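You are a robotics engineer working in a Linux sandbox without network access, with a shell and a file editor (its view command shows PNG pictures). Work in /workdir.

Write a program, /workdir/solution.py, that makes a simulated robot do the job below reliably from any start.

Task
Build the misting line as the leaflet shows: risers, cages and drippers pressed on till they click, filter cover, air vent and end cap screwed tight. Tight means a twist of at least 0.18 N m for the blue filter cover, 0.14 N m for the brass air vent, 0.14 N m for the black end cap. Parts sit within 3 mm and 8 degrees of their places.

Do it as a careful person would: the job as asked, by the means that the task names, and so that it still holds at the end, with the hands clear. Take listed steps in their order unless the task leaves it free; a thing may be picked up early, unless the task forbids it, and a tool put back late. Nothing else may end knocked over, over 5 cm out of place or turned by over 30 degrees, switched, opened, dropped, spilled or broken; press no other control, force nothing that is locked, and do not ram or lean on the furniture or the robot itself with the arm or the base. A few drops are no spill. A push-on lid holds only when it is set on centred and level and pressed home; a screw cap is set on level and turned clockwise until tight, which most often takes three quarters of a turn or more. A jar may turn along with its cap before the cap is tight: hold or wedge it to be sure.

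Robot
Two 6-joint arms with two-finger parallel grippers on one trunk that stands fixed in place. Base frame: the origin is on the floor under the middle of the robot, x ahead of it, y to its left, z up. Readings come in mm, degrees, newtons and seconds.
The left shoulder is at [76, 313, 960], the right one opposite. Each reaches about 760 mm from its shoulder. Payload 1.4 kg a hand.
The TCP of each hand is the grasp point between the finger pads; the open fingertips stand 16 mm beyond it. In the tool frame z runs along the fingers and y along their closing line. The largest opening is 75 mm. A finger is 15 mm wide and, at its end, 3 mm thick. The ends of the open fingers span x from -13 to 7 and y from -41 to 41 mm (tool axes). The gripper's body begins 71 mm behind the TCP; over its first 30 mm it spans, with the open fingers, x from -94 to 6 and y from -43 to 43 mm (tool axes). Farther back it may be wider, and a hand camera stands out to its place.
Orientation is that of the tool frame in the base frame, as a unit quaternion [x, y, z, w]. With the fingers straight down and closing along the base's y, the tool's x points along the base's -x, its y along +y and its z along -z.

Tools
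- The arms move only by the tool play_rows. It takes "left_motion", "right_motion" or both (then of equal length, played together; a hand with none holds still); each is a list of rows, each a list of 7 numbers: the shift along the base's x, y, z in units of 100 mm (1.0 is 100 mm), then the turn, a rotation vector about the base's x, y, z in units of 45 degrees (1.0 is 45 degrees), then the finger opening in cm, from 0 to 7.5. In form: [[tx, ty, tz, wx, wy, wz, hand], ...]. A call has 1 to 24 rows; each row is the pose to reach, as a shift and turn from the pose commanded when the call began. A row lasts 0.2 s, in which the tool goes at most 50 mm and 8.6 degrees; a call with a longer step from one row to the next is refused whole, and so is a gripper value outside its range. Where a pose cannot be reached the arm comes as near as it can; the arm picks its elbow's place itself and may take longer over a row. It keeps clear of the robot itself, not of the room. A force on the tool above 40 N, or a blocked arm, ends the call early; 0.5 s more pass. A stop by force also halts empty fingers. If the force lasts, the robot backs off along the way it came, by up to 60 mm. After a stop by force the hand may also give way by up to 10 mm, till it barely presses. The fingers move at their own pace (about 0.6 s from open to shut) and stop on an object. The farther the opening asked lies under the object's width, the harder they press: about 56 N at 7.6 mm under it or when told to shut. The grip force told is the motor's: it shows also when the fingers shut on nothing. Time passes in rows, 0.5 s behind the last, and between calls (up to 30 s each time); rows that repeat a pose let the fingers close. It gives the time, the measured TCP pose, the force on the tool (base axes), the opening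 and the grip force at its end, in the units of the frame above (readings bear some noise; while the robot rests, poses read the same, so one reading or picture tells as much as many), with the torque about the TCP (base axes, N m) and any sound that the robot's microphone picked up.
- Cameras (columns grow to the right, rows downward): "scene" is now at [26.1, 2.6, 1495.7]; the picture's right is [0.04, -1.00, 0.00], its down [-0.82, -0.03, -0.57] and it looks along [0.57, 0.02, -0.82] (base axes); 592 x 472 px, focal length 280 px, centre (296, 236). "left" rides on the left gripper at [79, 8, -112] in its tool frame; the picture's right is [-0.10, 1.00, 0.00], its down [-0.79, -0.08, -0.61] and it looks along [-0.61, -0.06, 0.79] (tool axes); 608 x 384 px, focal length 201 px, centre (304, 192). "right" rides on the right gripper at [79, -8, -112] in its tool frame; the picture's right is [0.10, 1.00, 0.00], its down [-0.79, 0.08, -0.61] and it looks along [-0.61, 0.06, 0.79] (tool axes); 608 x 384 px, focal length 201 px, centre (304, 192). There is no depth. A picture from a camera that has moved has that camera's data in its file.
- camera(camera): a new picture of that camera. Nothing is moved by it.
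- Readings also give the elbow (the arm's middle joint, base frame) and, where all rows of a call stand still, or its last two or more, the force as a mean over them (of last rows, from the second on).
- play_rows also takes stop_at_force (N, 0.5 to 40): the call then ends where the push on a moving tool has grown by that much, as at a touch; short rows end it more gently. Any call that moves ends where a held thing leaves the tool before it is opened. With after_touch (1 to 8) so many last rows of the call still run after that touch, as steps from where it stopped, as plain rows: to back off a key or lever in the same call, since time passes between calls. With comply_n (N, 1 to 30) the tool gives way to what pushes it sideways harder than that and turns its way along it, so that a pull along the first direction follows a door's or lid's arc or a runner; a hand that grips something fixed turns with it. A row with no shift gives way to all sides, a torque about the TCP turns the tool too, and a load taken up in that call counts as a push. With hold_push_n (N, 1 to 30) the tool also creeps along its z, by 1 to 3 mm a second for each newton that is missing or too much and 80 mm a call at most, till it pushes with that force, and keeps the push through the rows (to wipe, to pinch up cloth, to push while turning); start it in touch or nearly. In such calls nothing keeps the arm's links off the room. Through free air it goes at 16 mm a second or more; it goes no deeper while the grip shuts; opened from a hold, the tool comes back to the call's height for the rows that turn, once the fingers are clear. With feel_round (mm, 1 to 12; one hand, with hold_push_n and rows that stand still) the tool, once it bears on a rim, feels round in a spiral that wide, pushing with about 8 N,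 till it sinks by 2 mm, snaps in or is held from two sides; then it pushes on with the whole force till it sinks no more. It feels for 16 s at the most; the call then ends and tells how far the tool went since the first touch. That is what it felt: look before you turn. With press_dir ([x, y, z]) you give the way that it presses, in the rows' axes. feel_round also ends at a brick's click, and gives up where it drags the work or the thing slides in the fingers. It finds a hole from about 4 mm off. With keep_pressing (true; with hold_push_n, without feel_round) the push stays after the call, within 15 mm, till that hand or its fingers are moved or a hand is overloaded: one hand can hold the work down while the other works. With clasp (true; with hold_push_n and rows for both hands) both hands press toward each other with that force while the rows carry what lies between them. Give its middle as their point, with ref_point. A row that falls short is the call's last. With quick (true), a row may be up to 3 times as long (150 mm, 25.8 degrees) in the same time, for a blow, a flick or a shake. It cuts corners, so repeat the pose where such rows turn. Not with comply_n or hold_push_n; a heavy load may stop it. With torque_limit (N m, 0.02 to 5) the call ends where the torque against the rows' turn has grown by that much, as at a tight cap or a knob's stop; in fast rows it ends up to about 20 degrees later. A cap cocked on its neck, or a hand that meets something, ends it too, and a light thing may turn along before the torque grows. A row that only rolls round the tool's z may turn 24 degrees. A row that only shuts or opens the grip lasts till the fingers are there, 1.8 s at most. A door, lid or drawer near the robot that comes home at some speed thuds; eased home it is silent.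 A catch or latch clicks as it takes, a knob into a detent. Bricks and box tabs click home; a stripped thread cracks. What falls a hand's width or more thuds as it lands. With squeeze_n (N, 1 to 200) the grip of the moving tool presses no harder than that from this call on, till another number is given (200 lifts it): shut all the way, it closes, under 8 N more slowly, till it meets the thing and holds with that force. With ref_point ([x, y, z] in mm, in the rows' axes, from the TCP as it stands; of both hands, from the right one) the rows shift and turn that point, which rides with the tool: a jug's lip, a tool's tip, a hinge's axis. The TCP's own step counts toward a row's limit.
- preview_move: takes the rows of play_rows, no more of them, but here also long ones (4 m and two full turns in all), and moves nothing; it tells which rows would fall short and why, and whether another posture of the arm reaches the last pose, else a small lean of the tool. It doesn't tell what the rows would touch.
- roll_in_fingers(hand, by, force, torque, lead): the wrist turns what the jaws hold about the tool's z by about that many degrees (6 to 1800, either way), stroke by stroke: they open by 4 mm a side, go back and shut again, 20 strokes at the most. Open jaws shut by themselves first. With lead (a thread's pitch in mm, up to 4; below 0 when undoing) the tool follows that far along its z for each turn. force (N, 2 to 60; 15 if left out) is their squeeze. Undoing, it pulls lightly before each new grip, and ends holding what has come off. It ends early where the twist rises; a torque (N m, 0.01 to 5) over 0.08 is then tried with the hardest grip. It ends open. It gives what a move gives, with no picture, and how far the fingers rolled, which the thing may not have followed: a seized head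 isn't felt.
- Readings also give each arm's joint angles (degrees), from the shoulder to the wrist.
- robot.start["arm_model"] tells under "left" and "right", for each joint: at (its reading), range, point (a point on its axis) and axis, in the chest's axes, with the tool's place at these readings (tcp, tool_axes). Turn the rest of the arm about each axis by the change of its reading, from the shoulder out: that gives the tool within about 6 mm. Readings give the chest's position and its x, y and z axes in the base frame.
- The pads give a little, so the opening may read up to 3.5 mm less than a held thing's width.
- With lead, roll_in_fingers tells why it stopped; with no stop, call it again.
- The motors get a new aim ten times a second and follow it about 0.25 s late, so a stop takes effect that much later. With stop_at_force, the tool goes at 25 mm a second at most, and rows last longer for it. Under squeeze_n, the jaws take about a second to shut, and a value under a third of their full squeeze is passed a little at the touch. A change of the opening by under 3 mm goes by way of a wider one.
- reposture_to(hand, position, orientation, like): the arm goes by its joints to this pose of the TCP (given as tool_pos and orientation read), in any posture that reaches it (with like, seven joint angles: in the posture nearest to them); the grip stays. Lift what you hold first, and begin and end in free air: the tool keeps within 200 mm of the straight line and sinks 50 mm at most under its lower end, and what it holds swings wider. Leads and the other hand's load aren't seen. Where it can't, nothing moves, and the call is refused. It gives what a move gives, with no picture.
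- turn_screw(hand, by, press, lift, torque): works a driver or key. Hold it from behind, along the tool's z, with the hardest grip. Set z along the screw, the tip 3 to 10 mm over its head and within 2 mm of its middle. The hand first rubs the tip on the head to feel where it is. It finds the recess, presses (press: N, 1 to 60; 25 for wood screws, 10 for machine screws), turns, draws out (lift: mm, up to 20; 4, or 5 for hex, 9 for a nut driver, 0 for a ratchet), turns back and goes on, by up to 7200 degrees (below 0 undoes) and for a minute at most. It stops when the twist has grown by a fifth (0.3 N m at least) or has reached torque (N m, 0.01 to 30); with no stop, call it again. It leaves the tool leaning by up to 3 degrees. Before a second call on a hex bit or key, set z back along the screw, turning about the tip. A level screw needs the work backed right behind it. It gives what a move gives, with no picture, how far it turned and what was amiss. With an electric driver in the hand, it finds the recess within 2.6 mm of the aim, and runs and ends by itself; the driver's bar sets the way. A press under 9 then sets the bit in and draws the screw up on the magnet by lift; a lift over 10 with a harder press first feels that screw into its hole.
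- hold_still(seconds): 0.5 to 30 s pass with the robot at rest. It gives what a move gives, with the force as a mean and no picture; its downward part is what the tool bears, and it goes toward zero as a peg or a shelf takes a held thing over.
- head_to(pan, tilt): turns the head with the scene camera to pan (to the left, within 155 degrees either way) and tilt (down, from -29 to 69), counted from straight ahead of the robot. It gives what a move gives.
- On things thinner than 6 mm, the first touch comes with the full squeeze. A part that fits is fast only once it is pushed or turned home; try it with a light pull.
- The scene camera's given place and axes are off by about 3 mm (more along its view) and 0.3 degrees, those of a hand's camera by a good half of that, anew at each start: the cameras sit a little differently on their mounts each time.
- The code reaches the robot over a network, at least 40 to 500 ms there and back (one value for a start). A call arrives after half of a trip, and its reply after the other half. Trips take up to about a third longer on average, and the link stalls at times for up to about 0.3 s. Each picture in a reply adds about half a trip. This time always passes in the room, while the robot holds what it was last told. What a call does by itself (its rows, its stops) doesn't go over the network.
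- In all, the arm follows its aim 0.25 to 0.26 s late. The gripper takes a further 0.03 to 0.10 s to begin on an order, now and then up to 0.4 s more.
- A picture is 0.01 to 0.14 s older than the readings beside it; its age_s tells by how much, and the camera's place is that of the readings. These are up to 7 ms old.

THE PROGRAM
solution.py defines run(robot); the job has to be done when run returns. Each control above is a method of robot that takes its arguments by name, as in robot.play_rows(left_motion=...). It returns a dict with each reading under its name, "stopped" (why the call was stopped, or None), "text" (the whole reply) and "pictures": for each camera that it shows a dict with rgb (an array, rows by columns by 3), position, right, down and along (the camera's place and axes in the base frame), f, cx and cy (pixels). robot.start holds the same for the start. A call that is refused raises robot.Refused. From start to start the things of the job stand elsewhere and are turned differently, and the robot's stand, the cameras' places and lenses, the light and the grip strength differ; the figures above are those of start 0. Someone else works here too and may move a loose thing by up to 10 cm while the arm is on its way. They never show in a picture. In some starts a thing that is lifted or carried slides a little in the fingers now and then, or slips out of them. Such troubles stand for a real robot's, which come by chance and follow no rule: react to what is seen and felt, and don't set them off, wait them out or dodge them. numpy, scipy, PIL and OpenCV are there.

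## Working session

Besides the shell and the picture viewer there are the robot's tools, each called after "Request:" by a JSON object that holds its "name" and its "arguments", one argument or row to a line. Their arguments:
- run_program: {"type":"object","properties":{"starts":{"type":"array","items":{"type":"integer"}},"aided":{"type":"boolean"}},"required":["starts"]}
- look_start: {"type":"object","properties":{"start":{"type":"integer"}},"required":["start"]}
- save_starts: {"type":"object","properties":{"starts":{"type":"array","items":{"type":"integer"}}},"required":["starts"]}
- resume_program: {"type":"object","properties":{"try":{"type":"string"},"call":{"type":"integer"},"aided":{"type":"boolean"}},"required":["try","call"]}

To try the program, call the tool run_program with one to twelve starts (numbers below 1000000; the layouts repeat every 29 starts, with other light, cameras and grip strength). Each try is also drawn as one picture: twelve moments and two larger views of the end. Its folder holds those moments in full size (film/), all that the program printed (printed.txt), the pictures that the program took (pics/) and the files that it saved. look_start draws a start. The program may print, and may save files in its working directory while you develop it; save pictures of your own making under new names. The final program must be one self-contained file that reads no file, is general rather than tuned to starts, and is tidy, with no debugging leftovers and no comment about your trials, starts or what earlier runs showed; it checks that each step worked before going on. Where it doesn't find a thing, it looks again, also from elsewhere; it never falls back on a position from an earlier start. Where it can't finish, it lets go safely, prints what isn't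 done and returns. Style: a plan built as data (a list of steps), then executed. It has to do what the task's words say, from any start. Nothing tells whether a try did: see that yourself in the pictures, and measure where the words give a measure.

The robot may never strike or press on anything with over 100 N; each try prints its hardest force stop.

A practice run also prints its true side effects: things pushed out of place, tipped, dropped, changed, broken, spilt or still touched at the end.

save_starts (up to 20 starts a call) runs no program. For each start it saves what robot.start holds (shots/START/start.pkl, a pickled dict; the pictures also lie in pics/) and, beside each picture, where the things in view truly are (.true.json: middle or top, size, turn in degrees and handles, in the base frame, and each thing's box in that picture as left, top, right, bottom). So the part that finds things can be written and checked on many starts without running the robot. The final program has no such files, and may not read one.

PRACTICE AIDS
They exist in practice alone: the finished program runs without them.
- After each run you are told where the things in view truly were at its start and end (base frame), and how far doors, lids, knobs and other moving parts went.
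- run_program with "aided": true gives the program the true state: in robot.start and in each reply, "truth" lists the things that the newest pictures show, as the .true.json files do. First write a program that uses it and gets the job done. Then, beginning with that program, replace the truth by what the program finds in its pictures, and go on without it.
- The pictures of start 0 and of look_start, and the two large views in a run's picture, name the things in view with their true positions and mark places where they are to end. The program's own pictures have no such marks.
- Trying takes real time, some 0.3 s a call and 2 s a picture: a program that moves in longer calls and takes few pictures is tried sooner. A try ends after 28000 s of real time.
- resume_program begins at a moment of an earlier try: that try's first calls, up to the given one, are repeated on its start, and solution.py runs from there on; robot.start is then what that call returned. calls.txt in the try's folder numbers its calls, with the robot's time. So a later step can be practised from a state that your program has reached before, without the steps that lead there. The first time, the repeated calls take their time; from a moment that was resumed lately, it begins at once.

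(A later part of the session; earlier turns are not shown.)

```bash
cd /workdir; ls; ls dev dev/src runs; wc -l dev/src/*.py; cat solution.py; cat dev/exp.py; cat dev/harness.py
```

```text
dev
pics
runs
shots
solution.py
start0
tmp
dev:
__pycache__
b3.py
build.sh
bundle.py
bundle2.py
calib.py
exp.py
fingfit.py
geo.py
grip.py
harness.py
kfit.py
kfit2.py
kin.py
main.py
parshapes.py
rep.py
rig.py
src
tcol.py
tfind.py
tleaf.py
tsurvey.py

dev/src:
1_geometry.py
2_kit.py
3_vision.py
4_world.py
5_arm.py
6_rig.py
7_handling.py

runs:
002_start1
004_start1
005_start22
005_start6
006_start6
007_start19
007_start4
007_start6
008_start6
  201 dev/src/1_geometry.py
  111 dev/src/2_kit.py
  196 dev/src/3_vision.py
  241 dev/src/4_world.py
  177 dev/src/5_arm.py
  158 dev/src/6_rig.py
  121 dev/src/7_handling.py
 1205 total
import sys; sys.path.insert(0,'/workdir/dev')
from exp import *
def run(robot):
    r=Logged(robot); g=Handler(r); w=g.world; M=w.line
    try:
        g.survey(); snapshot(g,'survey')
        for kind,mouth,seat in(('seal',72,55),('screen',72,40)):
            p=w.of_kind(kind)[0]; seat=[0,0,seat]
            a=fetch(g,p,M,[0,0,mouth],seat)
            for n in (3,6):
                rel(g,a,M,seat,'push',push(g,a,n,15)); g.look(a); rel(g,a,M,seat,'seen')
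            leave(g,a,M,seat)
        a=fetch(g,w.of_kind('cover')[0],M,[0,0,72],[0,0,59],30)
    except Exception: traceback.print_exc(file=sys.stdout)
    r.save()
from harness import *
from main import *
def rel(g,arm,host,at,tag,rep=None):
    p=arm.load if arm.load else None
    T=inverse(host.pose)@p.pose
    print(f'  [{g.robot.n}] {tag}: foot',(T[:3,3]-at).round(2),'lean',np.degrees(T[:2,2]).round(1),'w',arm.width,'F',arm.force,'T',arm.torque,*([f'sc {p.score or 0:.2f} {host.score or 0:.2f}'] if rep is None else [f't={rep["t"]}',rep['stopped'],extra(rep)]))
def fetch(g,part,host,mouth,seat,clear=0):
    foot=carry(host.pose,seat); t0=time.time()
    way=g.way(part,part.pose[:3,3],lambda arm,tilt:g.stance(arm,part,foot,tilt,9))
    print(part.kind,way.arm.side,round(way.cost,2),np.degrees(way[2:]),f'{time.time()-t0:.1f}s')
    g.pick(part,way); g.approach(way.arm,host,mouth,way.end,clear); rel(g,way.arm,host,seat,'ready'); snapshot(g,part.kind+' ready')
    return way.arm
def push(g,arm,n,rows=10,**kw):
    return g.send(arm,[np.zeros(6)]*rows,hold_push_n=n,press_dir=[0,0,-1],**kw)
def leave(g,arm,host,seat,doubt=spread(1,3,2)):
    p=arm.load; T=inverse(host.pose)@p.pose; g.release(arm); p.put(host,pose([seat[0],seat[1],T[2,3]],T[:3,:3]),doubt); p.fitted=True
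    g.move(arm,raised(arm.pose,height_of(p.kind)-GRIPS[p.kind][0]+25),12); g.look(arm)
    print(f'  [{g.robot.n}] left',p.kind,p.score,p.local[:3,3],np.degrees(p.local[:2,2])); snapshot(g,p.kind+' done')
"""dev only: logs calls, saves states"""
import sys,pickle,time,os,traceback,re
sys.path.insert(0,'/workdir/dev')
import numpy as np
np.set_printoptions(suppress=True,linewidth=200,precision=2,legacy='1.25')
import main
class Logged:
    def __init__(s,robot,n=0): s.r=robot; s.start=robot.start; s.Refused=robot.Refused; s.items=[]; s.n=n; s.n0=n; s.last=robot.start
    def __getattr__(s,name):
        def f(**kw):
            s.n+=1
            try: rep=getattr(s.r,name)(**kw)
            except s.Refused as e: print('REFUSED',name,e); s.items.append((name,kw,None)); raise
            s.items.append((name,kw,rep))
            if 't' in rep: s.last=rep
            return rep
        return f
    def save(s): pickle.dump((s.start,s.items,s.n0),open('log.pkl','wb'))
def snapshot(obj,tag=''):
    r=obj.robot; obj.robot=None; os.makedirs('state',exist_ok=True)
    try: pickle.dump(obj,open(f'state/{r.n}.pkl','wb'))
    finally: obj.robot=r
    if tag is not None: print(f'## state {r.n} {tag} t={r.last["t"]}')
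def restore(robot,run,n):
    obj=pickle.load(open(f'/workdir/runs/{run}/state/{n}.pkl','rb')); obj.robot=Logged(robot,n); return obj
KEYS=('t:','left_','right_','chest','head pan','left joints','right joints','taken')
def extra(rep): return ' | '.join(l for l in rep['text'].split('\n') if l and not l.startswith(KEYS))
class Replay:
    """feeds logged replies back"""
    class Refused(Exception): pass
    class End(Exception): pass
    def __init__(s,run,n=None):
        s.start,s.items,s.n0=pickle.load(open(f'/workdir/runs/{run}/log.pkl','rb')); s.n=s.n0 if n is None else n; s.last=s.start
    def __getattr__(s,name):
        def f(**kw):
            if s.n-s.n0>=len(s.items): raise s.End()
            nm,k,rep=s.items[s.n-s.n0]; s.n+=1
            if nm!=name or k.get('camera')!=kw.get('camera'): raise s.End(f'diverged at {s.n}: {nm} vs {name}')
            if 't' in rep: s.last=rep
            return rep
        return f
```

```bash
cd /workdir/dev; cat src/1_geometry.py src/2_kit.py
```

```text
"""Builds the misting line of the leaflet.

The program keeps a model of the table: every part as a simple solid, and the
errors of both arms and all cameras.  A Kalman filter corrects it with the
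outlines in each picture.  PLAN, at the end, lists the steps.
Lengths are in mm, angles in radians unless a name says otherwise.
"""
import functools
import itertools
from collections import namedtuple

import cv2
import numpy as np
from scipy.spatial import ConvexHull
from scipy.spatial.transform import Rotation

DEG = np.pi / 180
UP = np.array([0.0, 0.0, 1.0])
TABLE = 740.0


# ---------------------------------------------------------------- poses

def unit(v):
    v = np.asarray(v, float)
    return v / np.maximum(np.linalg.norm(v, axis=-1, keepdims=True), 1e-9)


def skew(v):
    return np.array([[0, -v[2], v[1]], [v[2], 0, -v[0]], [-v[1], v[0], 0]])


def rot(v):
    angle = np.sqrt(np.dot(v, v)) + 1e-12
    k = skew(v) / angle
    return np.eye(3) + np.sin(angle) * k + (1 - np.cos(angle)) * k @ k


def turn_of(R):
    return Rotation.from_matrix(R).as_rotvec()


def aiming(a, b):
    """The shortest rotation that takes direction a to direction b."""
    axis = np.cross(a, b)
    return rot(unit(axis) * np.arctan2(np.linalg.norm(axis), np.dot(a, b)))


def pose(t=(0, 0, 0), R=np.eye(3)):
    T = np.eye(4)
    T[:3, :3], T[:3, 3] = R, t
    return T


def inverse(T):
    return pose(-T[:3, 3] @ T[:3, :3], T[:3, :3].T)


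def carry(T, points):
    return np.asarray(points, float) @ T[:3, :3].T + T[:3, 3]


def raised(T, height):
    return pose(UP * height) @ T


def adjoint(T):
    R = T[:3, :3]
    return np.block([[R, skew(T[:3, 3]) @ R], [0 * R, R]])


def gap(A, B):
    """Shift and turn that lead from pose A to pose B."""
    return np.r_[B[:3, 3] - A[:3, 3], turn_of(B[:3, :3] @ A[:3, :3].T)]


def moved(T, step):
    return pose(T[:3, 3] + step[:3], rot(step[3:]) @ T[:3, :3])


def tool_axes(heading, tilt):
    """Fingers leaning forward from straight down by tilt, closing level."""
    return rot(UP * heading) @ rot([0, -tilt, 0]) @ np.diag([-1.0, 1.0, -1.0])


def heading_of(T):
    return np.arctan2(-T[0, 1], T[1, 1])


def spread(level, height, lean, yaw=0.0):
    """Standard deviations of a pose, from mm and degrees."""
    return np.array([level, level, height, lean * DEG, lean * DEG, yaw * DEG])


# ---------------------------------------------------------------- solids

VAGUE = (np.nan,) * 3       # the colour of what hides things but has no usable outline


class Lathe:
    """A solid of revolution; its profile (r, z[, colour]) runs out, up and in."""

    def __init__(self, colour, profile, at=(0, 0, 0), R=np.eye(3)):
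        self.at, self.R, self.tone = np.array(at, float), R, colour
        self.r, self.z = np.array([p[:2] for p in profile], float).T
        self.colours = np.array([p[2] if p[2:] else colour for p in profile[1:]], float)
        self.dr, self.dz = np.diff(self.r), np.diff(self.z)
        self.middle = self.at + R[:, 2] * (self.z.min() + self.z.max()) / 2
        self.size = np.hypot(self.r.max(), np.ptp(self.z) / 2)
        self.corners = np.vstack([self.circle(r, z, 12)[0] for r, z in zip(self.r, self.z)]) @ R.T + at

    @staticmethod
    def circle(r, z, count):
        a = np.arange(count) * 2 * np.pi / count
        return np.c_[r * np.cos(a), r * np.sin(a), z + 0 * a], np.c_[-np.sin(a), np.cos(a), 0 * a]

    def hit(self, eye, rays):
        """Distance, colour and normal where each ray meets the solid."""
        o, d = (eye - self.at) @ self.R, rays @ self.R
        r0, z0, flat = self.r[:-1], self.z[:-1], self.dz == 0
        rise, run = np.where(flat, 1, self.dz), np.where(flat, self.dr, 1)
        k, dz = self.dr / rise, d[:, 2:] + 1e-12
        ro, oo = r0 + k * (o[2] - z0), o[:2] @ o[:2]
        dd, od = (d[:, :2] ** 2).sum(1)[:, None], (d[:, :2] @ o[:2])[:, None]
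        a, b = dd - (k * dz) ** 2 + 1e-12, od - ro * k * dz
        root = b * b - a * (oo - ro * ro)
        t = np.where(flat, (z0 - o[2]) / dz, (-b - np.sign(rise) * np.sqrt(np.abs(root))) / a)
        f = np.where(flat, (np.sqrt(np.abs(oo + t * (2 * od + t * dd))) - r0) / run, (o[2] + t * dz - z0) / rise)
        t = np.where((f >= 0) & (f <= 1) & (t > 1) & (flat | (root > 0)), t, np.inf)
        face, t = t.argmin(1), t.min(1)
        out = unit(o[:2] + np.minimum(t, 1e4)[:, None] * d[:, :2])
        return t, self.colours[face], unit(np.c_[out * self.dz[face, None], -self.dr[face]]) @ self.R.T

    def outline(self, eye, step):
        """Points and tangents of the rims and of the flanks as seen from eye."""
        e = (eye - self.at) @ self.R
        lines = [self.circle(r, z, int(min(2 * np.pi * r / step, 90)))
                 for r, z in zip(self.r, self.z) if r > step]
        for r, z, dr, dz in zip(self.r, self.z, self.dr, self.dz):
            count = int(min(dz / step + 0.3, 40))
            cosine = (r + dr / dz * (e[2] - z)) / np.hypot(e[0], e[1]) if count > 0 else 1
            if abs(cosine) < 1:
                for a in np.arctan2(e[1], e[0]) + np.arccos(cosine) * np.array([1, -1]):
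                    out = np.array([np.cos(a), np.sin(a), 0])
                    lines.append(segment(r * out + z * UP, dr * out + dz * UP, count))
        return [(points @ self.R.T + self.at, along @ self.R.T) for points, along in lines]

    def distance(self, points):
        p = (points - self.at) @ self.R
        wall = self.dz > 0
        out = np.hypot(p[:, :1], p[:, 1:2]) - np.maximum(self.r[:-1], self.r[1:])[wall]
        beyond = np.maximum(self.z[:-1][wall] - p[:, 2:], p[:, 2:] - self.z[1:][wall])
        return np.where((out > 0) & (beyond > 0), np.hypot(out, beyond), np.maximum(out, beyond)).min(1)


class Block:
    """A convex solid, given by its corners."""

    def __init__(self, colour, corners):
        self.corners, self.tone = np.array(corners, float), colour
        self.planes = np.unique(ConvexHull(self.corners).equations.round(5), axis=0)
        on = np.abs(self.corners @ self.planes[:, :3].T + self.planes[:, 3]) < 0.01
        self.edges = [(a, b - a) for (a, i), (b, j) in itertools.combinations(zip(self.corners, on), 2)
                      if (i & j).sum() >= 2]
        self.middle = (self.corners.min(0) + self.corners.max(0)) / 2
        self.size = np.linalg.norm(self.corners - self.middle, axis=1).max()

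    def hit(self, eye, rays):
        normals = self.planes[:, :3]
        facing = rays @ normals.T + 1e-12
        t = -(normals @ eye + self.planes[:, 3]) / facing
        enter = np.where(facing < 0, t, -np.inf)
        first = enter.max(1)
        first[(first > np.where(facing > 0, t, np.inf).min(1)) | (first < 1)] = np.inf
        return first, np.tile(np.array(self.tone, float), (len(rays), 1)), normals[enter.argmax(1)]

    def outline(self, eye, step):
        return [segment(start, run, int(min(np.linalg.norm(run) / step + 0.7, 50))) for start, run in self.edges]

    def distance(self, points):
        return (points @ self.planes[:, :3].T + self.planes[:, 3]).max(1)


def segment(start, run, count):
    return start + (np.arange(count)[:, None] + 0.5) / max(count, 1) * run, np.tile(unit(run), (count, 1))


def box(colour, xs, ys, zs):
    return Block(colour, list(itertools.product(xs, ys, zs)))


def rod(colour, start, end, radius):
    run = np.subtract(end, start)
    length = np.linalg.norm(run)
    return Lathe(colour, [(0, 0), (radius, 0), (radius, length), (0, length)], start, aiming(UP, unit(run)))


def shade(colour, factor=0.3):
    return tuple(factor * c for c in colour)


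# ---------------------------------------------------------------- the kit

RED, GREEN, BLUE, YELLOW = (185, 62, 55), (62, 135, 62), (62, 98, 172), (215, 180, 55)
ORANGE, BRASS, WOOD, NAVY = (215, 120, 52), (190, 138, 35), (185, 148, 98), (72, 102, 155)
WHITE, GREY, DARK, BLACK = (245, 243, 240), (140, 144, 148), (82, 85, 88), (58, 58, 58)
PAPER, TABLE_TOP = (215, 212, 196), (150, 141, 124)

# Distance of each socket from the filter, along the line.
FILTER, VENT, END = 0, 72, 400
GREEN_PORT, YELLOW_PORT, BLUE_PORT, RED_PORTS = 130, 190, 250, (303, 345)


def riser(colour):
    return [Lathe(colour, [(0, 0), (4.9, 0), (4.9, 14), (9.5, 14), (9.5, 19), (6.75, 19), (6.75, 75), (14.7, 75),
                           (14.7, 78), (10.75, 78), (10.75, 87.8), (7.3, 87.8), (7.3, 78, shade(colour)),
                           (0, 78, shade(colour))])]


def manifold():
    def neck(x, body, shoulder, thread, top, bore):
        return Lathe(DARK, [(0, 11.4), (body, 11.4), (body, shoulder), (thread, shoulder), (thread, top), (bore, top),
                            (bore, 45, shade(DARK)), (0, 45, shade(DARK))], (x, 0, 0))

    pieces = [box(shade(WOOD, 0.93), (-59.5, 439.5), (-42.1, 42.1), (0, 11.4)),
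              rod(shade(DARK, 0.85), (0, 0, 30), (END, 0, 30), 12), rod(ORANGE, (-52, 0, 30), (0, 0, 30), 8.1),
              neck(FILTER, 26.9, 55, 19.6, 72, 13.5), neck(VENT, 12.9, 52, 7.15, 63, 4.1),
              neck(END, 16.45, 52, 10.7, 64, 9.55)]
    pieces += [box(WHITE, (x - 5, x + 5), (-16.8, 16.8), (11.4, 42.6)) for x in (101, 278)]
    for x, colour in zip((GREEN_PORT, YELLOW_PORT, BLUE_PORT) + RED_PORTS, (GREEN, YELLOW, BLUE, RED, RED)):
        pieces.append(rod(DARK, (x - 13, 0, 30), (x + 13, 0, 30), 14.35))
        pieces.append(Lathe(colour, [(0, 30), (10.4, 30), (10.4, 62), (5.3, 62), (5.3, 48, shade(colour)),
                                     (0, 48, shade(colour))], (x, 0, 0)))
    return pieces


SHAPES = {
    "manifold": manifold(),
    "leaflet": [Block(PAPER, [(x, y, z) for x in (-210, 210) for y, z in ((-96, 0), (97, 0), (49, 265))])],
    "riser block": [box(WOOD, (-110, 110), (-22.5, 22.5), (0, 20))],
    "nozzle block": [box(WOOD, (-65, 65), (-22.5, 22.5), (0, 20))],
    "seal stand": [Lathe(WOOD, [(0, 0), (24.5, 0), (24.5, 15.7), (18.9, 15.7, shade(WOOD, 0.4)),
                                (18.9, 19, shade(WOOD, 0.5)), (0, 19)])],
    "seal": [Lathe((175, 70, 58), [(21.9, 0), (27.15, 0), (27.15, 4), (21.9, 4), (21.9, 0, shade(RED))])],
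    "screen": [Lathe(WHITE, [(8.85, 0), (12.55, 0), (12.55, 6.7), (11.5, 6.7), (11.5, 63.2, (135, 133, 125)),
                             (12.55, 63.2), (12.55, 69.9), (8.85, 69.9), (8.85, 0, shade(WHITE))])],
    "cover": [Lathe(NAVY, [(0, 0), (27.45, 0), (27.45, 19), (25.5, 19), (24.4, 68.3), (19.9, 78),
                           (0, 78, shade(NAVY, 1.2))])],
    "end cap": [Lathe(BLACK, [(0, 0), (16.7, 0), (16.7, 16.8), (0, 16.8, shade(BLACK, 1.2))])],
    "vent": [Lathe(BRASS, [(0, 0), (13.4, 0), (13.4, 34.8), (5, 38.1), (5, 44), (0, 44)])],
    "dripper": [Lathe(RED, [(0, 0), (4.9, 0), (4.9, 14.4), (11.85, 14.4), (11.85, 26.3), (3.1, 26.3),
                            (2.25, 36.2, BLACK), (0, 36.2, BLACK)])],
    "green riser": riser(GREEN),
    "yellow riser": riser(YELLOW),
    "blue riser": riser(BLUE),
    "nozzle": [Lathe(ORANGE, [(0, 0), (7.1, 0), (7.1, 10.2, shade(ORANGE, 0.8)), (8.1, 10.2), (8.1, 20), (2.45, 20),
                              (2.45, 26), (1.5, 28), (0, 28.4)])],
    "spinner": [Lathe(WHITE, [(3.1, 0), (7.66, 0), (7.66, 10), (3.1, 10), (3.1, 0, shade(WHITE))])],
    "cage": [Lathe(shade(GREY, 0.8), [(11.45, 0), (14.65, 0), (14.65, 8.5), (11.45, 8.5),
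                                      (11.45, 0, shade(GREY, 0.5))]),
             Lathe(GREY, [(0, 33), (14.7, 33), (14.7, 40), (8, 42.5, shade(GREY, 1.15)),
                          (0, 43.3, shade(GREY, 1.15))])],
}

# The parts that come in holders, each with the place of its foot there, and those that stand on the table.
PACKED = {"riser block": [("yellow riser", -90, 6), ("blue riser", -45, 6), ("green riser", 0, 6),
                          ("dripper", 45, 6), ("dripper", 90, 6)],
          "nozzle block": [("nozzle", x, 14) for x in (-43.3, 0, 43.3)],
          "seal stand": [("seal", 0, 15.7)]}
LOOSE = ["cover", "vent", "screen"] + ["cage"] * 3 + ["end cap"] + ["spinner"] * 3
YAWS = {"manifold": range(-130, -49, 3), "leaflet": range(-130, -49, 4), "riser block": range(0, 360, 6),
        "nozzle block": range(0, 180, 7)}


# How each part is held: the height on it of the pinch between the fingertips, and its width there.
GRIPS = {"seal": (1.5, 54.3), "screen": (60, 25), "cover": (48, 50), "end cap": (7, 33.4), "vent": (17, 26.8),
         "dripper": (20, 23.7), "green riser": (83, 21.5), "yellow riser": (83, 21.5), "blue riser": (83, 21.5),
         "nozzle": (15.2, 16.2), "spinner": (5.2, 15.3), "cage": (33, 29.4)}
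PINCH = np.array([2.5, 0, 13])      # in the tool's frame


def height_of(kind):
    return max(piece.corners[:, 2].max() for piece in SHAPES[kind])


def hand_shape(width):
    """The two fingers, and the rest of the hand that its camera sees, in the tool's frame."""
    def slab(colour, side, rows):
        return Block(colour, [(x, side * (width / 2 + y), z) for z, far, outer in rows
                              for x in (6.2, far) for y in (0.155 - 0.049 * z, outer)])

    fingers = [slab(BLACK, side, rows) for side in (1, -1) for rows in (
        [(15, -1.9, 2.85), (8, -11.7, 4.05), (-5, -24.3, 6.3), (-12, -30, 7.5)], [(-12, -30, 7.5), (-44, -56, 20.7)])]
    rest = [slab(VAGUE, side, [(-43, -60, 22), (-71, -94, 33)]) for side in (1, -1)]
    rest += [box(VAGUE, (-94, 9), (-46, 46), (-102, -57)), rod(VAGUE, (-44, 0, -100), (-44, 0, -240), 33)]
    return fingers, rest


@functools.lru_cache(maxsize=None)
def hand_points(width):
    """Points on the edges and faces of the whole hand, to test it for room."""
    fingers, rest = hand_shape(width)
    backs = [Block(VAGUE, [(x, side * (width / 2 + y), z) for x, z, outer in ((-7, 15, 3), (-21, 0, 6), (-94, -56, 26))
                           for y in (2, outer)] + [(6, side * (width / 2 + 2), -56)]) for side in (1, -1)]
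    lens = Block(VAGUE, [(x, y, z) for x, z in ((68, -118), (88, -104), (104, -123), (85, -138)) for y in (-28, 28)])
    blocks = fingers + backs + rest[:3] + [lens, box(VAGUE, (-15, 75), (-18, 18), (-129, -117))]
    lines = [(block.corners, None) for block in blocks]
    for block in blocks:
        lines += block.outline(None, 4 if block in fingers else 10)
    return np.vstack([points for points, _ in lines] + [rest[3].corners])
```

```bash
cd /workdir/dev; cat src/3_vision.py src/4_world.py
```

```text
# ---------------------------------------------------------------- pictures

CHANNELS = np.array([[0.577, 0.577, 0.577], [1.2, 0, -1.2], [-0.7, 1.4, -0.7]], np.float32)

# The stretches of outline that a picture should show of one body: place, normal, the colour step
# across it, which side the body lies on, and how the place follows a small move of the body.
Outline = namedtuple("Outline", "uv normal step side slope")
Fit = namedtuple("Fit", "score twist info pull")


def picture_pose(picture):
    u, _, v = np.linalg.svd(np.c_[picture["right"], picture["down"], picture["along"]])
    return pose(picture["position"], u @ v)


class View:
    """A picture, with its colours balanced on the table's top."""

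    def __init__(self, picture, camera):
        self.camera, self.pose, self.f = camera, camera.pose, picture["f"]
        self.centre = np.array([picture["cx"], picture["cy"]]) - 0.5
        self.corner = np.array(picture["rgb"].shape[1::-1]) - 1
        self.rgb = self.balanced(np.asarray(picture["rgb"], np.float32))
        self.light = cv2.GaussianBlur((self.rgb / 255) ** 2.2, (0, 0), 0.6)
        self.slopes = {}

    def balanced(self, rgb):
        tone = np.log((rgb[2::4, 2::4] + 1) / TABLE_TOP)
        rays = self.rays(np.argwhere(tone[..., 0] < np.inf)[:, ::-1] * 4 + 2).reshape(tone.shape)
        floor = self.pose[:3, 3] + rays * (TABLE - self.pose[2, 3]) / np.minimum(rays[..., 2:], -0.01)
        table = (np.abs(floor[..., :2] - [550, 0]) < [200, 500]).all(2)
        gain = np.zeros(3)
        for tint, bright in ((0.35, 0.55), (0.15, 0.4), (0.09, 0.35)):
            plain = table & (np.ptp(tone - gain, axis=2) < tint) & (np.abs((tone - gain).mean(2)) < bright)
            gain = np.median(tone[plain], axis=0) if plain.sum() > 60 else gain
        near = cv2.GaussianBlur(np.dstack([(tone - gain) * plain[..., None], plain]), (0, 0), 5)
        gain = gain + near[..., :3] / (near[..., 3:] + 0.03)
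        return rgb * cv2.resize(np.exp(-gain).astype(np.float32), rgb.shape[1::-1])

    def project(self, points):
        c = (points - self.pose[:3, 3]) @ self.pose[:3, :3]
        return c[..., :2] / np.maximum(c[..., 2:], 1) * self.f + self.centre, c[..., 2]

    def rays(self, uv):
        return unit(np.c_[(uv - self.centre) / self.f, np.ones(len(uv))]) @ self.pose[:3, :3].T

    def slope(self, points, T):
        """Pixels that points move by, for a small shift and turn of the frame T."""
        c = carry(inverse(self.pose), points)
        lens = np.concatenate([np.broadcast_to(np.eye(2), (len(c), 2, 2)), -(c[:, :2] / c[:, 2:])[:, :, None]], 2)
        shift = lens * (self.f / c[:, 2, None, None]) @ self.pose[:3, :3].T @ T[:3, :3]
        return np.concatenate([shift, np.cross(carry(inverse(T), points)[:, None], shift)], 2)

    def match(self, line, uv, reach):
        """Offset along the normal, and quality, of the edge that lies nearest to each place."""
        s = np.arange(-reach - 0.5, reach + 0.6, 0.5)
        at, along = uv[:, None] + s[:, None] * line.normal[:, None], line.normal[:, None, ::-1] * [1, -1]
        light = sum(cv2.remap(self.light, (at + k * along).astype(np.float32), None, cv2.INTER_CUBIC,
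                              borderMode=cv2.BORDER_REPLICATE) for k in (-1, 0, 1))
        light = np.maximum(light / 3, 1e-5)
        seen, wanted = 255 * light ** (1 / 2.2) @ CHANNELS.T, line.step @ CHANNELS.T
        quality = likeness(seen[:, 2:] - seen[:, :-2], wanted[:, None], 0.12)
        edge = np.einsum("nsc,nc->ns", light[:, 2:] - light[:, :-2], wanted @ CHANNELS / (light.mean(1) + 0.01) ** 0.55)
        peak = (edge[:, 1:-1] >= edge[:, :-2]) & (edge[:, 1:-1] > edge[:, 2:])
        rank = peak * quality[:, 1:-1] * np.exp(-1.4 * (s[2:-2] / reach) ** 2)
        i, j = np.arange(len(uv)), rank.argmax(1) + 1
        a, b, c = edge[i, j - 1], edge[i, j], edge[i, j + 1]
        offset = s[j + 1] + 0.25 * np.clip((a - c) / np.minimum(a - 2 * b + c, -1e-9), -1, 1)
        before, after = light[i, j - 1].mean(1), light[i, j + 3].mean(1)
        bloom = 0.3 * (after - before) / (after + before)       # bright things look larger than they are
        return offset + bloom, quality[i, j] * (rank.max(1) > 0.02)

    def search(self, line, cov, rng, tries=400):
        """The move of a body, within cov, that lays its outline best on the picture's edges."""
        some = rng.permutation(len(line.uv))[:250]
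        uv, normal, wanted = line.uv[some], line.normal[some].astype(np.float32), line.step[some] @ CHANNELS.T
        values, vectors = np.linalg.eigh(cov)
        root = vectors * np.sqrt(np.abs(values))
        slope = (line.slope[some] @ root).reshape(-1, 6).T
        blur = np.sqrt((slope ** 2).sum() / len(uv)) / 2
        best, width = np.zeros((1, 6)), 1.3
        for count in (tries, tries // 2, tries // 3, tries // 4):
            z = np.vstack([best, best[rng.integers(len(best), size=count)] + width * rng.normal(size=(count, 6))])
            x, y = np.clip(uv + 0.5 + (z @ slope).reshape(len(z), -1, 2), 0, self.corner).astype(int).transpose(2, 0, 1)
            both = self.gradients(int(np.clip(blur * width, 1, 4)))[y, x]
            across = both[..., :3] * normal[:, :1] + both[..., 3:] * normal[:, 1:]
            fits = likeness(across, wanted.astype(np.float32), 0.15, np.linalg.norm(both, axis=2))
            best, width = z[np.argsort(0.002 * (z * z).sum(1) - fits.mean(1))[:6]], width * 0.42
        return root @ best[0]

    def gradients(self, blur):
        if blur not in self.slopes:
            down, right = np.gradient(cv2.GaussianBlur(self.rgb @ CHANNELS.T, (0, 0), blur) * 2 * blur, axis=(0, 1))
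            self.slopes[blur] = np.dstack([right, down])
        return self.slopes[blur]

    def settle(self, line, twist, cov):
        """Fits a body's outline from a first guess; also tells how much the picture knows of its pose."""
        rows = np.einsum("nk,nkj->nj", line.normal, line.slope)
        rows = np.c_[rows, 0.15 * line.side, 0.06 * line.normal]    # the whole outline may be swollen or displaced
        prior = np.eye(9)
        prior[:6, :6] = np.linalg.inv(cov + np.diag(spread(0.02, 0.02, 0.02, 0.02) ** 2))
        x = np.r_[twist, 0, 0, 0]
        for reach, tolerance in ((2.5, 1.2), (2, 0.7), (1.5, 0.5), (1.5, 0.4)):
            shift = line.slope @ x[:6]
            offset, quality = self.match(line, line.uv + shift, reach)
            offset += (shift * line.normal).sum(1)
            for _ in range(2):
                weight = quality / (1 + ((offset - rows @ x) / tolerance / 1.5) ** 2) ** 2
                weight *= min(1, 120 / (weight.sum() + 1)) / 0.35 ** 2
                info, pull = rows.T * weight @ rows, rows.T * weight @ offset
                x = np.linalg.solve(info + prior, pull)
        contrast = np.minimum(np.linalg.norm(line.step, axis=1), 70)
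        close = np.minimum(quality / 0.5, 1) * np.exp(-((offset - rows @ x) / 0.8) ** 2)
        through = info[:6, 6:] @ np.linalg.inv(info[6:, 6:] + np.eye(3))
        return Fit(close @ contrast / (contrast.sum() + 100), x[:6],
                   info[:6, :6] - through @ info[6:, :6], pull[:6] - through @ pull[6:])

    def fit(self, line, cov, rng, enough=0.62):
        best = self.settle(line, np.zeros(6), cov)
        if best.score < enough:
            best = max(best, self.settle(line, self.search(line, cov, rng), cov), key=lambda fit: fit.score)
        return best


def likeness(seen, wanted, share, strength=None):
    """0 to 1: how well a colour gradient agrees with the expected step."""
    size = np.linalg.norm(wanted, axis=-1)
    along = np.maximum((seen * wanted).sum(-1) / size, 0)
    strength = np.linalg.norm(seen, axis=-1) if strength is None else strength
    return (along / (strength + 2)) ** 2 * np.tanh(along / (4 + share * size))


def resemblance(rgb, colour):
    """0 to 1 for each pixel: how much more it looks like the colour than like the table."""
    def nearness(colour, luma, chroma):
        d = np.log((rgb + 12) / np.add(colour, 12, dtype=np.float32))
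        mean = d.mean(-1)
        return np.exp(-0.5 * (((d - mean[..., None]) ** 2).sum(-1) / chroma ** 2 + (mean / luma) ** 2))

    near = nearness(colour, 0.3, 0.08 + 0.45 * np.log(np.add(colour, 12)).std())
    return near / (near + nearness(TABLE_TOP, 0.25, 0.06) + 0.15)


def cast(solids, eye, rays):
    """Distance, number and colour of the first of the solids, (pieces, pose), that each ray meets."""
    depth = np.where(rays[:, 2] < -0.02, (TABLE - eye[2]) / np.minimum(rays[:, 2], -0.02), 1e4)
    who, rgb = np.full(len(rays), -1), np.tile(np.array(TABLE_TOP, float), (len(rays), 1))
    for number, (pieces, T) in enumerate(solids):
        o, d = carry(inverse(T), eye), rays @ T[:3, :3]
        for piece in pieces:
            to = piece.middle - o
            clear = to @ to - piece.size ** 2
            near = np.flatnonzero(d @ to > (np.sqrt(clear) if clear > 0 else -np.inf))
            if len(near):
                t, colour, normal = piece.hit(o, d[near])
                first = t < depth[near]
                near = near[first]
                depth[near], who[near] = t[first], number
                rgb[near] = colour[first] * (0.72 + 0.28 * normal[first] @ T[2, :3])[:, None]
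    return depth, who, rgb


def outlines(view, solids, numbers):
    """For each numbered solid, the Outline that the view should show, or None."""
    eye, points, tangents, owner = view.pose[:3, 3], [np.zeros((0, 3))], [np.zeros((0, 3))], []
    for number in numbers:
        pieces, T = solids[number]
        o = carry(inverse(T), eye)
        for piece in pieces:
            distance = max(np.linalg.norm(piece.middle - o) - piece.size / 2, 40)
            step = np.clip(piece.size * view.f / distance / 6, 1.2, 3.5) * distance / view.f
            for p, t in piece.outline(o, step):
                points.append(carry(T, p))
                tangents.append(t @ T[:3, :3].T)
                owner += [number] * len(p)
    points, tangents, owner = np.vstack(points), np.vstack(tangents), np.array(owner, int)
    uv, ahead = view.project(points)
    keep = (ahead > 20) & (uv > 4).all(1) & (uv < view.corner - 4).all(1)
    points, tangents, owner, uv = points[keep], tangents[keep], owner[keep], uv[keep]
    normal = unit(view.project(points + 0.01 * tangents)[0] - uv)[:, ::-1] * [-1, 1]
    across = uv + np.array([-1.6, -0.4, 0.4, 1.6])[:, None, None] * normal
    depth, who, rgb = (a.reshape(4, len(uv), *a.shape[1:]) for a in cast(solids, eye, view.rays(across.reshape(-1, 2))))
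    distance, step = np.linalg.norm(points - eye, axis=1), rgb[2] - rgb[1]
    size, crowd = np.linalg.norm(step, axis=1), np.linalg.norm(rgb[[0, 3]] - rgb[[1, 2]], axis=2).max(0)
    side = 1.0 * (who[1] == owner) - (who[2] == owner)
    clean = ((np.abs(depth[1:3].min(0) - distance) < 2 + 0.03 * distance) & (who[1:3] == owner).any(0)
             & (size > np.where(side, 14, 22)) & (crowd < 0.45 * size))
    found = []
    for number in numbers:
        k = clean & (owner == number)
        found.append(Outline(uv[k], normal[k], step[k], side[k], view.slope(points[k], solids[number][1]))
                     if k.sum() >= 8 else None)
    return found


# ---------------------------------------------------------------- the model of the table

STANDING, IN_HOLE, HELD = spread(3, 0.1, 0.2, 2), spread(0.7, 0.2, 2.5), spread(2, 2, 5)
WORK_AREA = np.mgrid[300:930:3, -540:540:3].transpose(1, 2, 0).astype(np.float32)


class Body:
    """A part, holder or camera whose pose, given in its parent's frame, the filter estimates."""

    def __init__(self, world, kind):
        self.world, self.kind, self.pieces = world, kind, SHAPES.get(kind, [])
        self.slot = world.enrol(self, 6)
        self.parent = self.local = self.slack = self.score = None
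        self.misses, self.not_at, self.sure, self.fitted = 0, [], True, False

    @property
    def known(self):
        return self.local is not None and (self.parent is None or self.parent.known)

    @property
    def pose(self):
        return self.parent.pose @ self.local if self.parent else self.local

    def put(self, parent, local, doubt, slack=None):
        """Sets the pose anew. The slack is how far it may jump from one picture to the next."""
        self.parent, self.local, self.slack = parent, local, doubt if slack is None else slack
        self.misses = 0
        self.world.cov[self.slot, :] = self.world.cov[:, self.slot] = 0
        self.loosen(doubt)

    def loosen(self, doubt):
        self.world.cov[self.slot, self.slot] += np.diag(doubt ** 2)

    def jacobian(self):
        J = self.parent.jacobian() if self.parent else np.zeros((6, len(self.world.cov)))
        J[:, self.slot] += adjoint(self.pose)
        return J

    def nudge(self, step):
        if self.local is not None:
            self.local = self.local @ pose(step[:3], rot(step[3:]))

    def family(self):
        """The body and the parts in it, each with its pose in the body's frame."""
        return [(self, np.eye(4))] + [(part, part.local) for part in self.world.bodies
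                                      if part.parent is self and part.local is not None]


def joined(lines, frame):
    """The outlines of several bodies as one, moving with a common frame."""
    lines = [line._replace(slope=line.slope @ adjoint(inverse(body.pose) @ frame)) for body, line in lines]
    return Outline(*map(np.concatenate, zip(*lines)))


class World:
    """Everything the program believes, and the Kalman filter that corrects it."""

    def __init__(self):
        self.cov, self.members, self.arms = np.zeros((0, 0)), [], []
        self.rng = np.random.default_rng(0)
        self.bodies = [Body(self, kind) for kind in ["manifold", "leaflet", *PACKED, *LOOSE]]
        self.line, self.range = self.bodies[0], 220
        for holder, parts in PACKED.items():
            for kind, x, z in parts:
                self.bodies.append(Body(self, kind))
                self.bodies[-1].put(self.of_kind(holder)[0], pose((x, 0, z)), IN_HOLE)

    def enrol(self, member, count):
        self.members.append(member)
        self.cov = np.pad(self.cov, (0, count))
        return slice(len(self.cov) - count, len(self.cov))

    def of_kind(self, kind):
        return [body for body in self.bodies if body.kind == kind]

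    def nudge(self, step):
        for member in self.members:
            member.nudge(step[member.slot])

    def solids(self):
        """The bodies that have a pose, and their solids followed by those of the arms."""
        bodies = [arm.fingers for arm in self.arms] + [body for body in self.bodies if body.known]
        return bodies, [(body.pieces, body.pose) for body in bodies] + [s for arm in self.arms for s in arm.solids()]

    def sights(self, view):
        """Each body that the view should show, its outline, and how the states move it before the camera."""
        bodies, solids = self.solids()
        own, camera = view.camera.parent, view.camera.jacobian()
        numbers = [i for i, body in enumerate(bodies)
                   if body.kind != "fingers" or body.parent is own and not own.load]
        seen = [(bodies[i], line) for i, line in zip(numbers, outlines(view, solids, numbers)) if line]
        seen.sort(key=lambda pair: (pair[0].kind != "fingers", pair[0].kind == "leaflet", pair[0] is not self.line,
                                    -len(pair[1].uv)))
        return [(body, line, adjoint(inverse(body.pose)) @ (body.jacobian() - camera)) for body, line in seen]

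    def align(self, view):
        """A first correction of an unsure camera, from all that stands on the table together."""
        lines = [(body, line) for body, line, _ in self.sights(view)
                 if body.kind != "leaflet" and body.parent not in self.arms]
        if lines:
            whole = joined(lines, self.line.pose)
            H = adjoint(inverse(self.line.pose)) @ (self.line.jacobian() - view.camera.jacobian())
            cov = H @ self.cov @ H.T
            doubt = np.sqrt(np.median(np.einsum("nki,ij,nkj->n", whole.slope, cov, whole.slope)))
            if doubt > 2:
                twist = view.search(whole, cov, self.rng, 2500 if doubt > 5 else 600)
                return self.cov @ H.T @ np.linalg.solve(cov + 1e-9 * np.eye(6), twist)
        return np.zeros(len(self.cov))

    def observe(self, view):
        """Corrects the model by one picture, and scores every body that it should show."""
        total = self.align(view) if self.line.known else np.zeros(len(self.cov))
        self.nudge(total)
        for _ in range(3):
            view.pose = view.camera.pose
            step, cov, shift = -total, self.cov.copy(), 0
            for body in self.bodies:
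                body.score = None
            for body, line, H in self.sights(view):
                mean, doubt, slack = H @ step, H @ cov @ H.T, np.diag(body.slack ** 2)
                fit = view.fit(line, doubt + slack + np.outer(mean, mean), self.rng)
                body.score = fit.score
                if fit.score < 0.42:
                    continue
                pull, gain = fit.pull - fit.info @ mean, np.linalg.inv(np.eye(6) + fit.info @ doubt)
                if (fit.twist - mean) @ gain @ pull > 20:
                    if fit.score < 0.55 and body.parent not in self.arms:
                        continue
                    cov[body.slot, body.slot] += slack
                    gain = np.linalg.inv(np.eye(6) + fit.info @ (doubt + slack))
                gain = cov @ H.T @ gain
                step = step + gain @ pull
                cov -= gain @ fit.info @ H @ cov
                shift = max(shift, np.abs(line.slope @ fit.twist).mean())
            self.nudge(step)
            total += step
            if shift < 0.8:
                break
        self.cov, view.pose = (cov + cov.T) / 2, view.camera.pose
        for body in self.bodies:
            if body.score is not None:
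                body.misses = body.misses + 1 if body.score < (0.3 if body.sure else 0.45) else 0

    def proposals(self, view, body, turns, count):
        """Free places on the table where the picture has the colours of the body, turned in one of these ways."""
        painted = np.zeros_like(view.rgb) + np.float32(TABLE_TOP)
        for pieces, T in self.solids()[1]:
            for piece in pieces:
                uv, ahead = view.project(carry(T, piece.corners))
                if (ahead > 5).sum() > 2:
                    hull = cv2.convexHull(np.clip(uv[ahead > 5], -9000, 9000).round().astype(np.int32))
                    cv2.fillConvexPoly(painted, hull, VAGUE if piece.tone == PAPER else piece.tone)
        corners = np.vstack([piece.corners for piece in body.pieces])
        size, middle = np.ptp(corners, axis=0).max(), (corners.min(0) + corners.max(0)) / 2
        stride, centre = 1 if size < 100 else 2, [550, 0, TABLE]
        grid, maps, found = WORK_AREA[::stride, ::stride], {}, []
        floor = carry(inverse(view.pose), np.dstack([grid, 0 * grid[..., 0] + TABLE])).astype(np.float32)
        allowed = np.ones(grid.shape[:2], bool)
        if self.line.known and body.kind != "leaflet":
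            place = carry(inverse(self.line.pose), np.dstack([grid, 0 * allowed]))
            allowed = (np.abs(place[..., 0] - 200) < self.range + 180) & (place[..., 1] < self.range)
        for spot in body.not_at:
            allowed &= np.linalg.norm(grid - spot, axis=2) > 12
        for R in turns:
            lift = UP * -(corners @ R.T)[:, 2].min() - (R @ middle) * [1, 1, 0]
            score = np.zeros(grid.shape[:2], np.float32)
            for point, colour, weight in self.sample(body, pose(lift + centre, R), view.pose[:3, 3]):
                if colour not in maps:
                    free = np.nan_to_num(1 - resemblance(painted, colour) / 0.87)
                    maps[colour] = (resemblance(view.rgb, colour) * free + 0.15 * (1 - free)).astype(np.float32)
                c = floor + np.float32((point - centre) @ view.pose[:3, :3])
                uv = c[..., :2] / np.maximum(c[..., 2:], 1) * np.float32(view.f) + np.float32(view.centre)
                score += weight * cv2.remap(maps[colour], uv, None, cv2.INTER_LINEAR)
            score -= 0.7 * cv2.GaussianBlur(score, (0, 0), min(size, 90) / 3 / stride)
            peaks = (score == cv2.dilate(score, np.ones((9, 9)))) & (score > 0.12) & allowed
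            found += [(s, pose(lift + [*xy, TABLE], R)) for s, xy in zip(score[peaks], grid[peaks])]
        found.sort(key=lambda pair: -pair[0])
        free = ((s, T) for s, T in found if self.room(carry(T, corners[::3]), floor=False).min() > -4)
        return list(itertools.islice(free, count))

    def sample(self, body, T, eye):
        """Some points of the body and its parts that the eye sees, with their colours and weights."""
        solids, points, tones = [(member.pieces, T @ local) for member, local in body.family()], [], []
        pieces = [(number, piece, at) for number, (pieces, at) in enumerate(solids) for piece in pieces]
        for number, piece, at in pieces:
            mix = self.rng.dirichlet([0.6 / len(piece.corners) ** 0.5] * len(piece.corners), 150)
            rays = unit(carry(at, mix @ piece.corners) - eye)
            depth, who, rgb = cast([solids[number]], eye, rays)
            own = (who == 0) & (np.abs(np.log(rgb / piece.tone)).max(1) < 0.3)
            points += list((eye + rays * depth[:, None])[own][:max(36 // len(pieces), 2)])
            tones += [piece.tone] * (len(points) - len(tones))
        return [(point, tone, 1 / tones.count(tone) / len(set(tones))) for point, tone in zip(points, tones)]

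    def trial(self, view, body, doubt):
        """Moves a body, with the parts in it, onto the nearest outline that fits. Gives the score."""
        members, score = [member for member, _ in body.family()], 0
        for _ in range(2):
            bodies, solids = self.solids()
            lines = outlines(view, solids, [bodies.index(member) for member in members])
            if any(lines):
                whole = joined([pair for pair in zip(members, lines) if pair[1]], body.pose)
                fit = view.fit(whole, np.diag(doubt ** 2), self.rng, 0.85)
                body.nudge(fit.twist)
                score = fit.score
        return score

    def find(self, view, body, lying=False):
        """Looks for one body, whose place isn't sure, all over a picture. Tells whether it was found."""
        if lying:
            doubt, turns = spread(3, 3, 8), [rot(UP * a * DEG) @ rot([0, 90 * DEG, 0]) for a in range(0, 360, 20)]
        else:
            doubt, turns = STANDING, [rot(UP * yaw * DEG) for yaw in YAWS.get(body.kind, [0])]
        before, body.parent, body.local = (body.parent, body.local), None, None
        best = (0.9 if body.kind in YAWS else 1.22 if view.camera.parent else 1.12, None)
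        for colour, body.local in self.proposals(view, body, turns, 12 if lying else 6):
            score = self.trial(view, body, doubt * (3 if body.kind == "leaflet" else 1.3))
            if score > 0.5 and score + colour > best[0]:
                best = (score + colour, body.local)
        body.parent, body.local = before
        if best[1] is not None and not (body.known and np.linalg.norm(gap(body.pose, best[1])[:3]) < 5):
            body.put(None, best[1], doubt, 0 * doubt if body is self.line else doubt)
        body.sure = best[1] is not None and (body.kind in YAWS or view.camera.parent is not None)
        body.best=best[0]
        return best[1] is not None

    def room(self, points, ignore=(), floor=True):
        """Each point's distance, up to 30, from the table and from all bodies but the ignored ones."""
        least = np.minimum(points[:, 2] - TABLE, 30) if floor else np.full(len(points), 30.0)
        low, high = points.min(0), points.max(0)
        for body in self.bodies:
            if body.known and body not in ignore:
                T = body.pose
                for piece in body.pieces:
                    middle, reach = carry(T, piece.middle), (piece.size + 30) ** 2
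                    if ((middle - np.clip(middle, low, high)) ** 2).sum() < reach:
                        near = np.flatnonzero(((points - middle) ** 2).sum(1) < reach)
                        if len(near):
                            least[near] = np.minimum(least[near], piece.distance(carry(inverse(T), points[near])))
        return least
```

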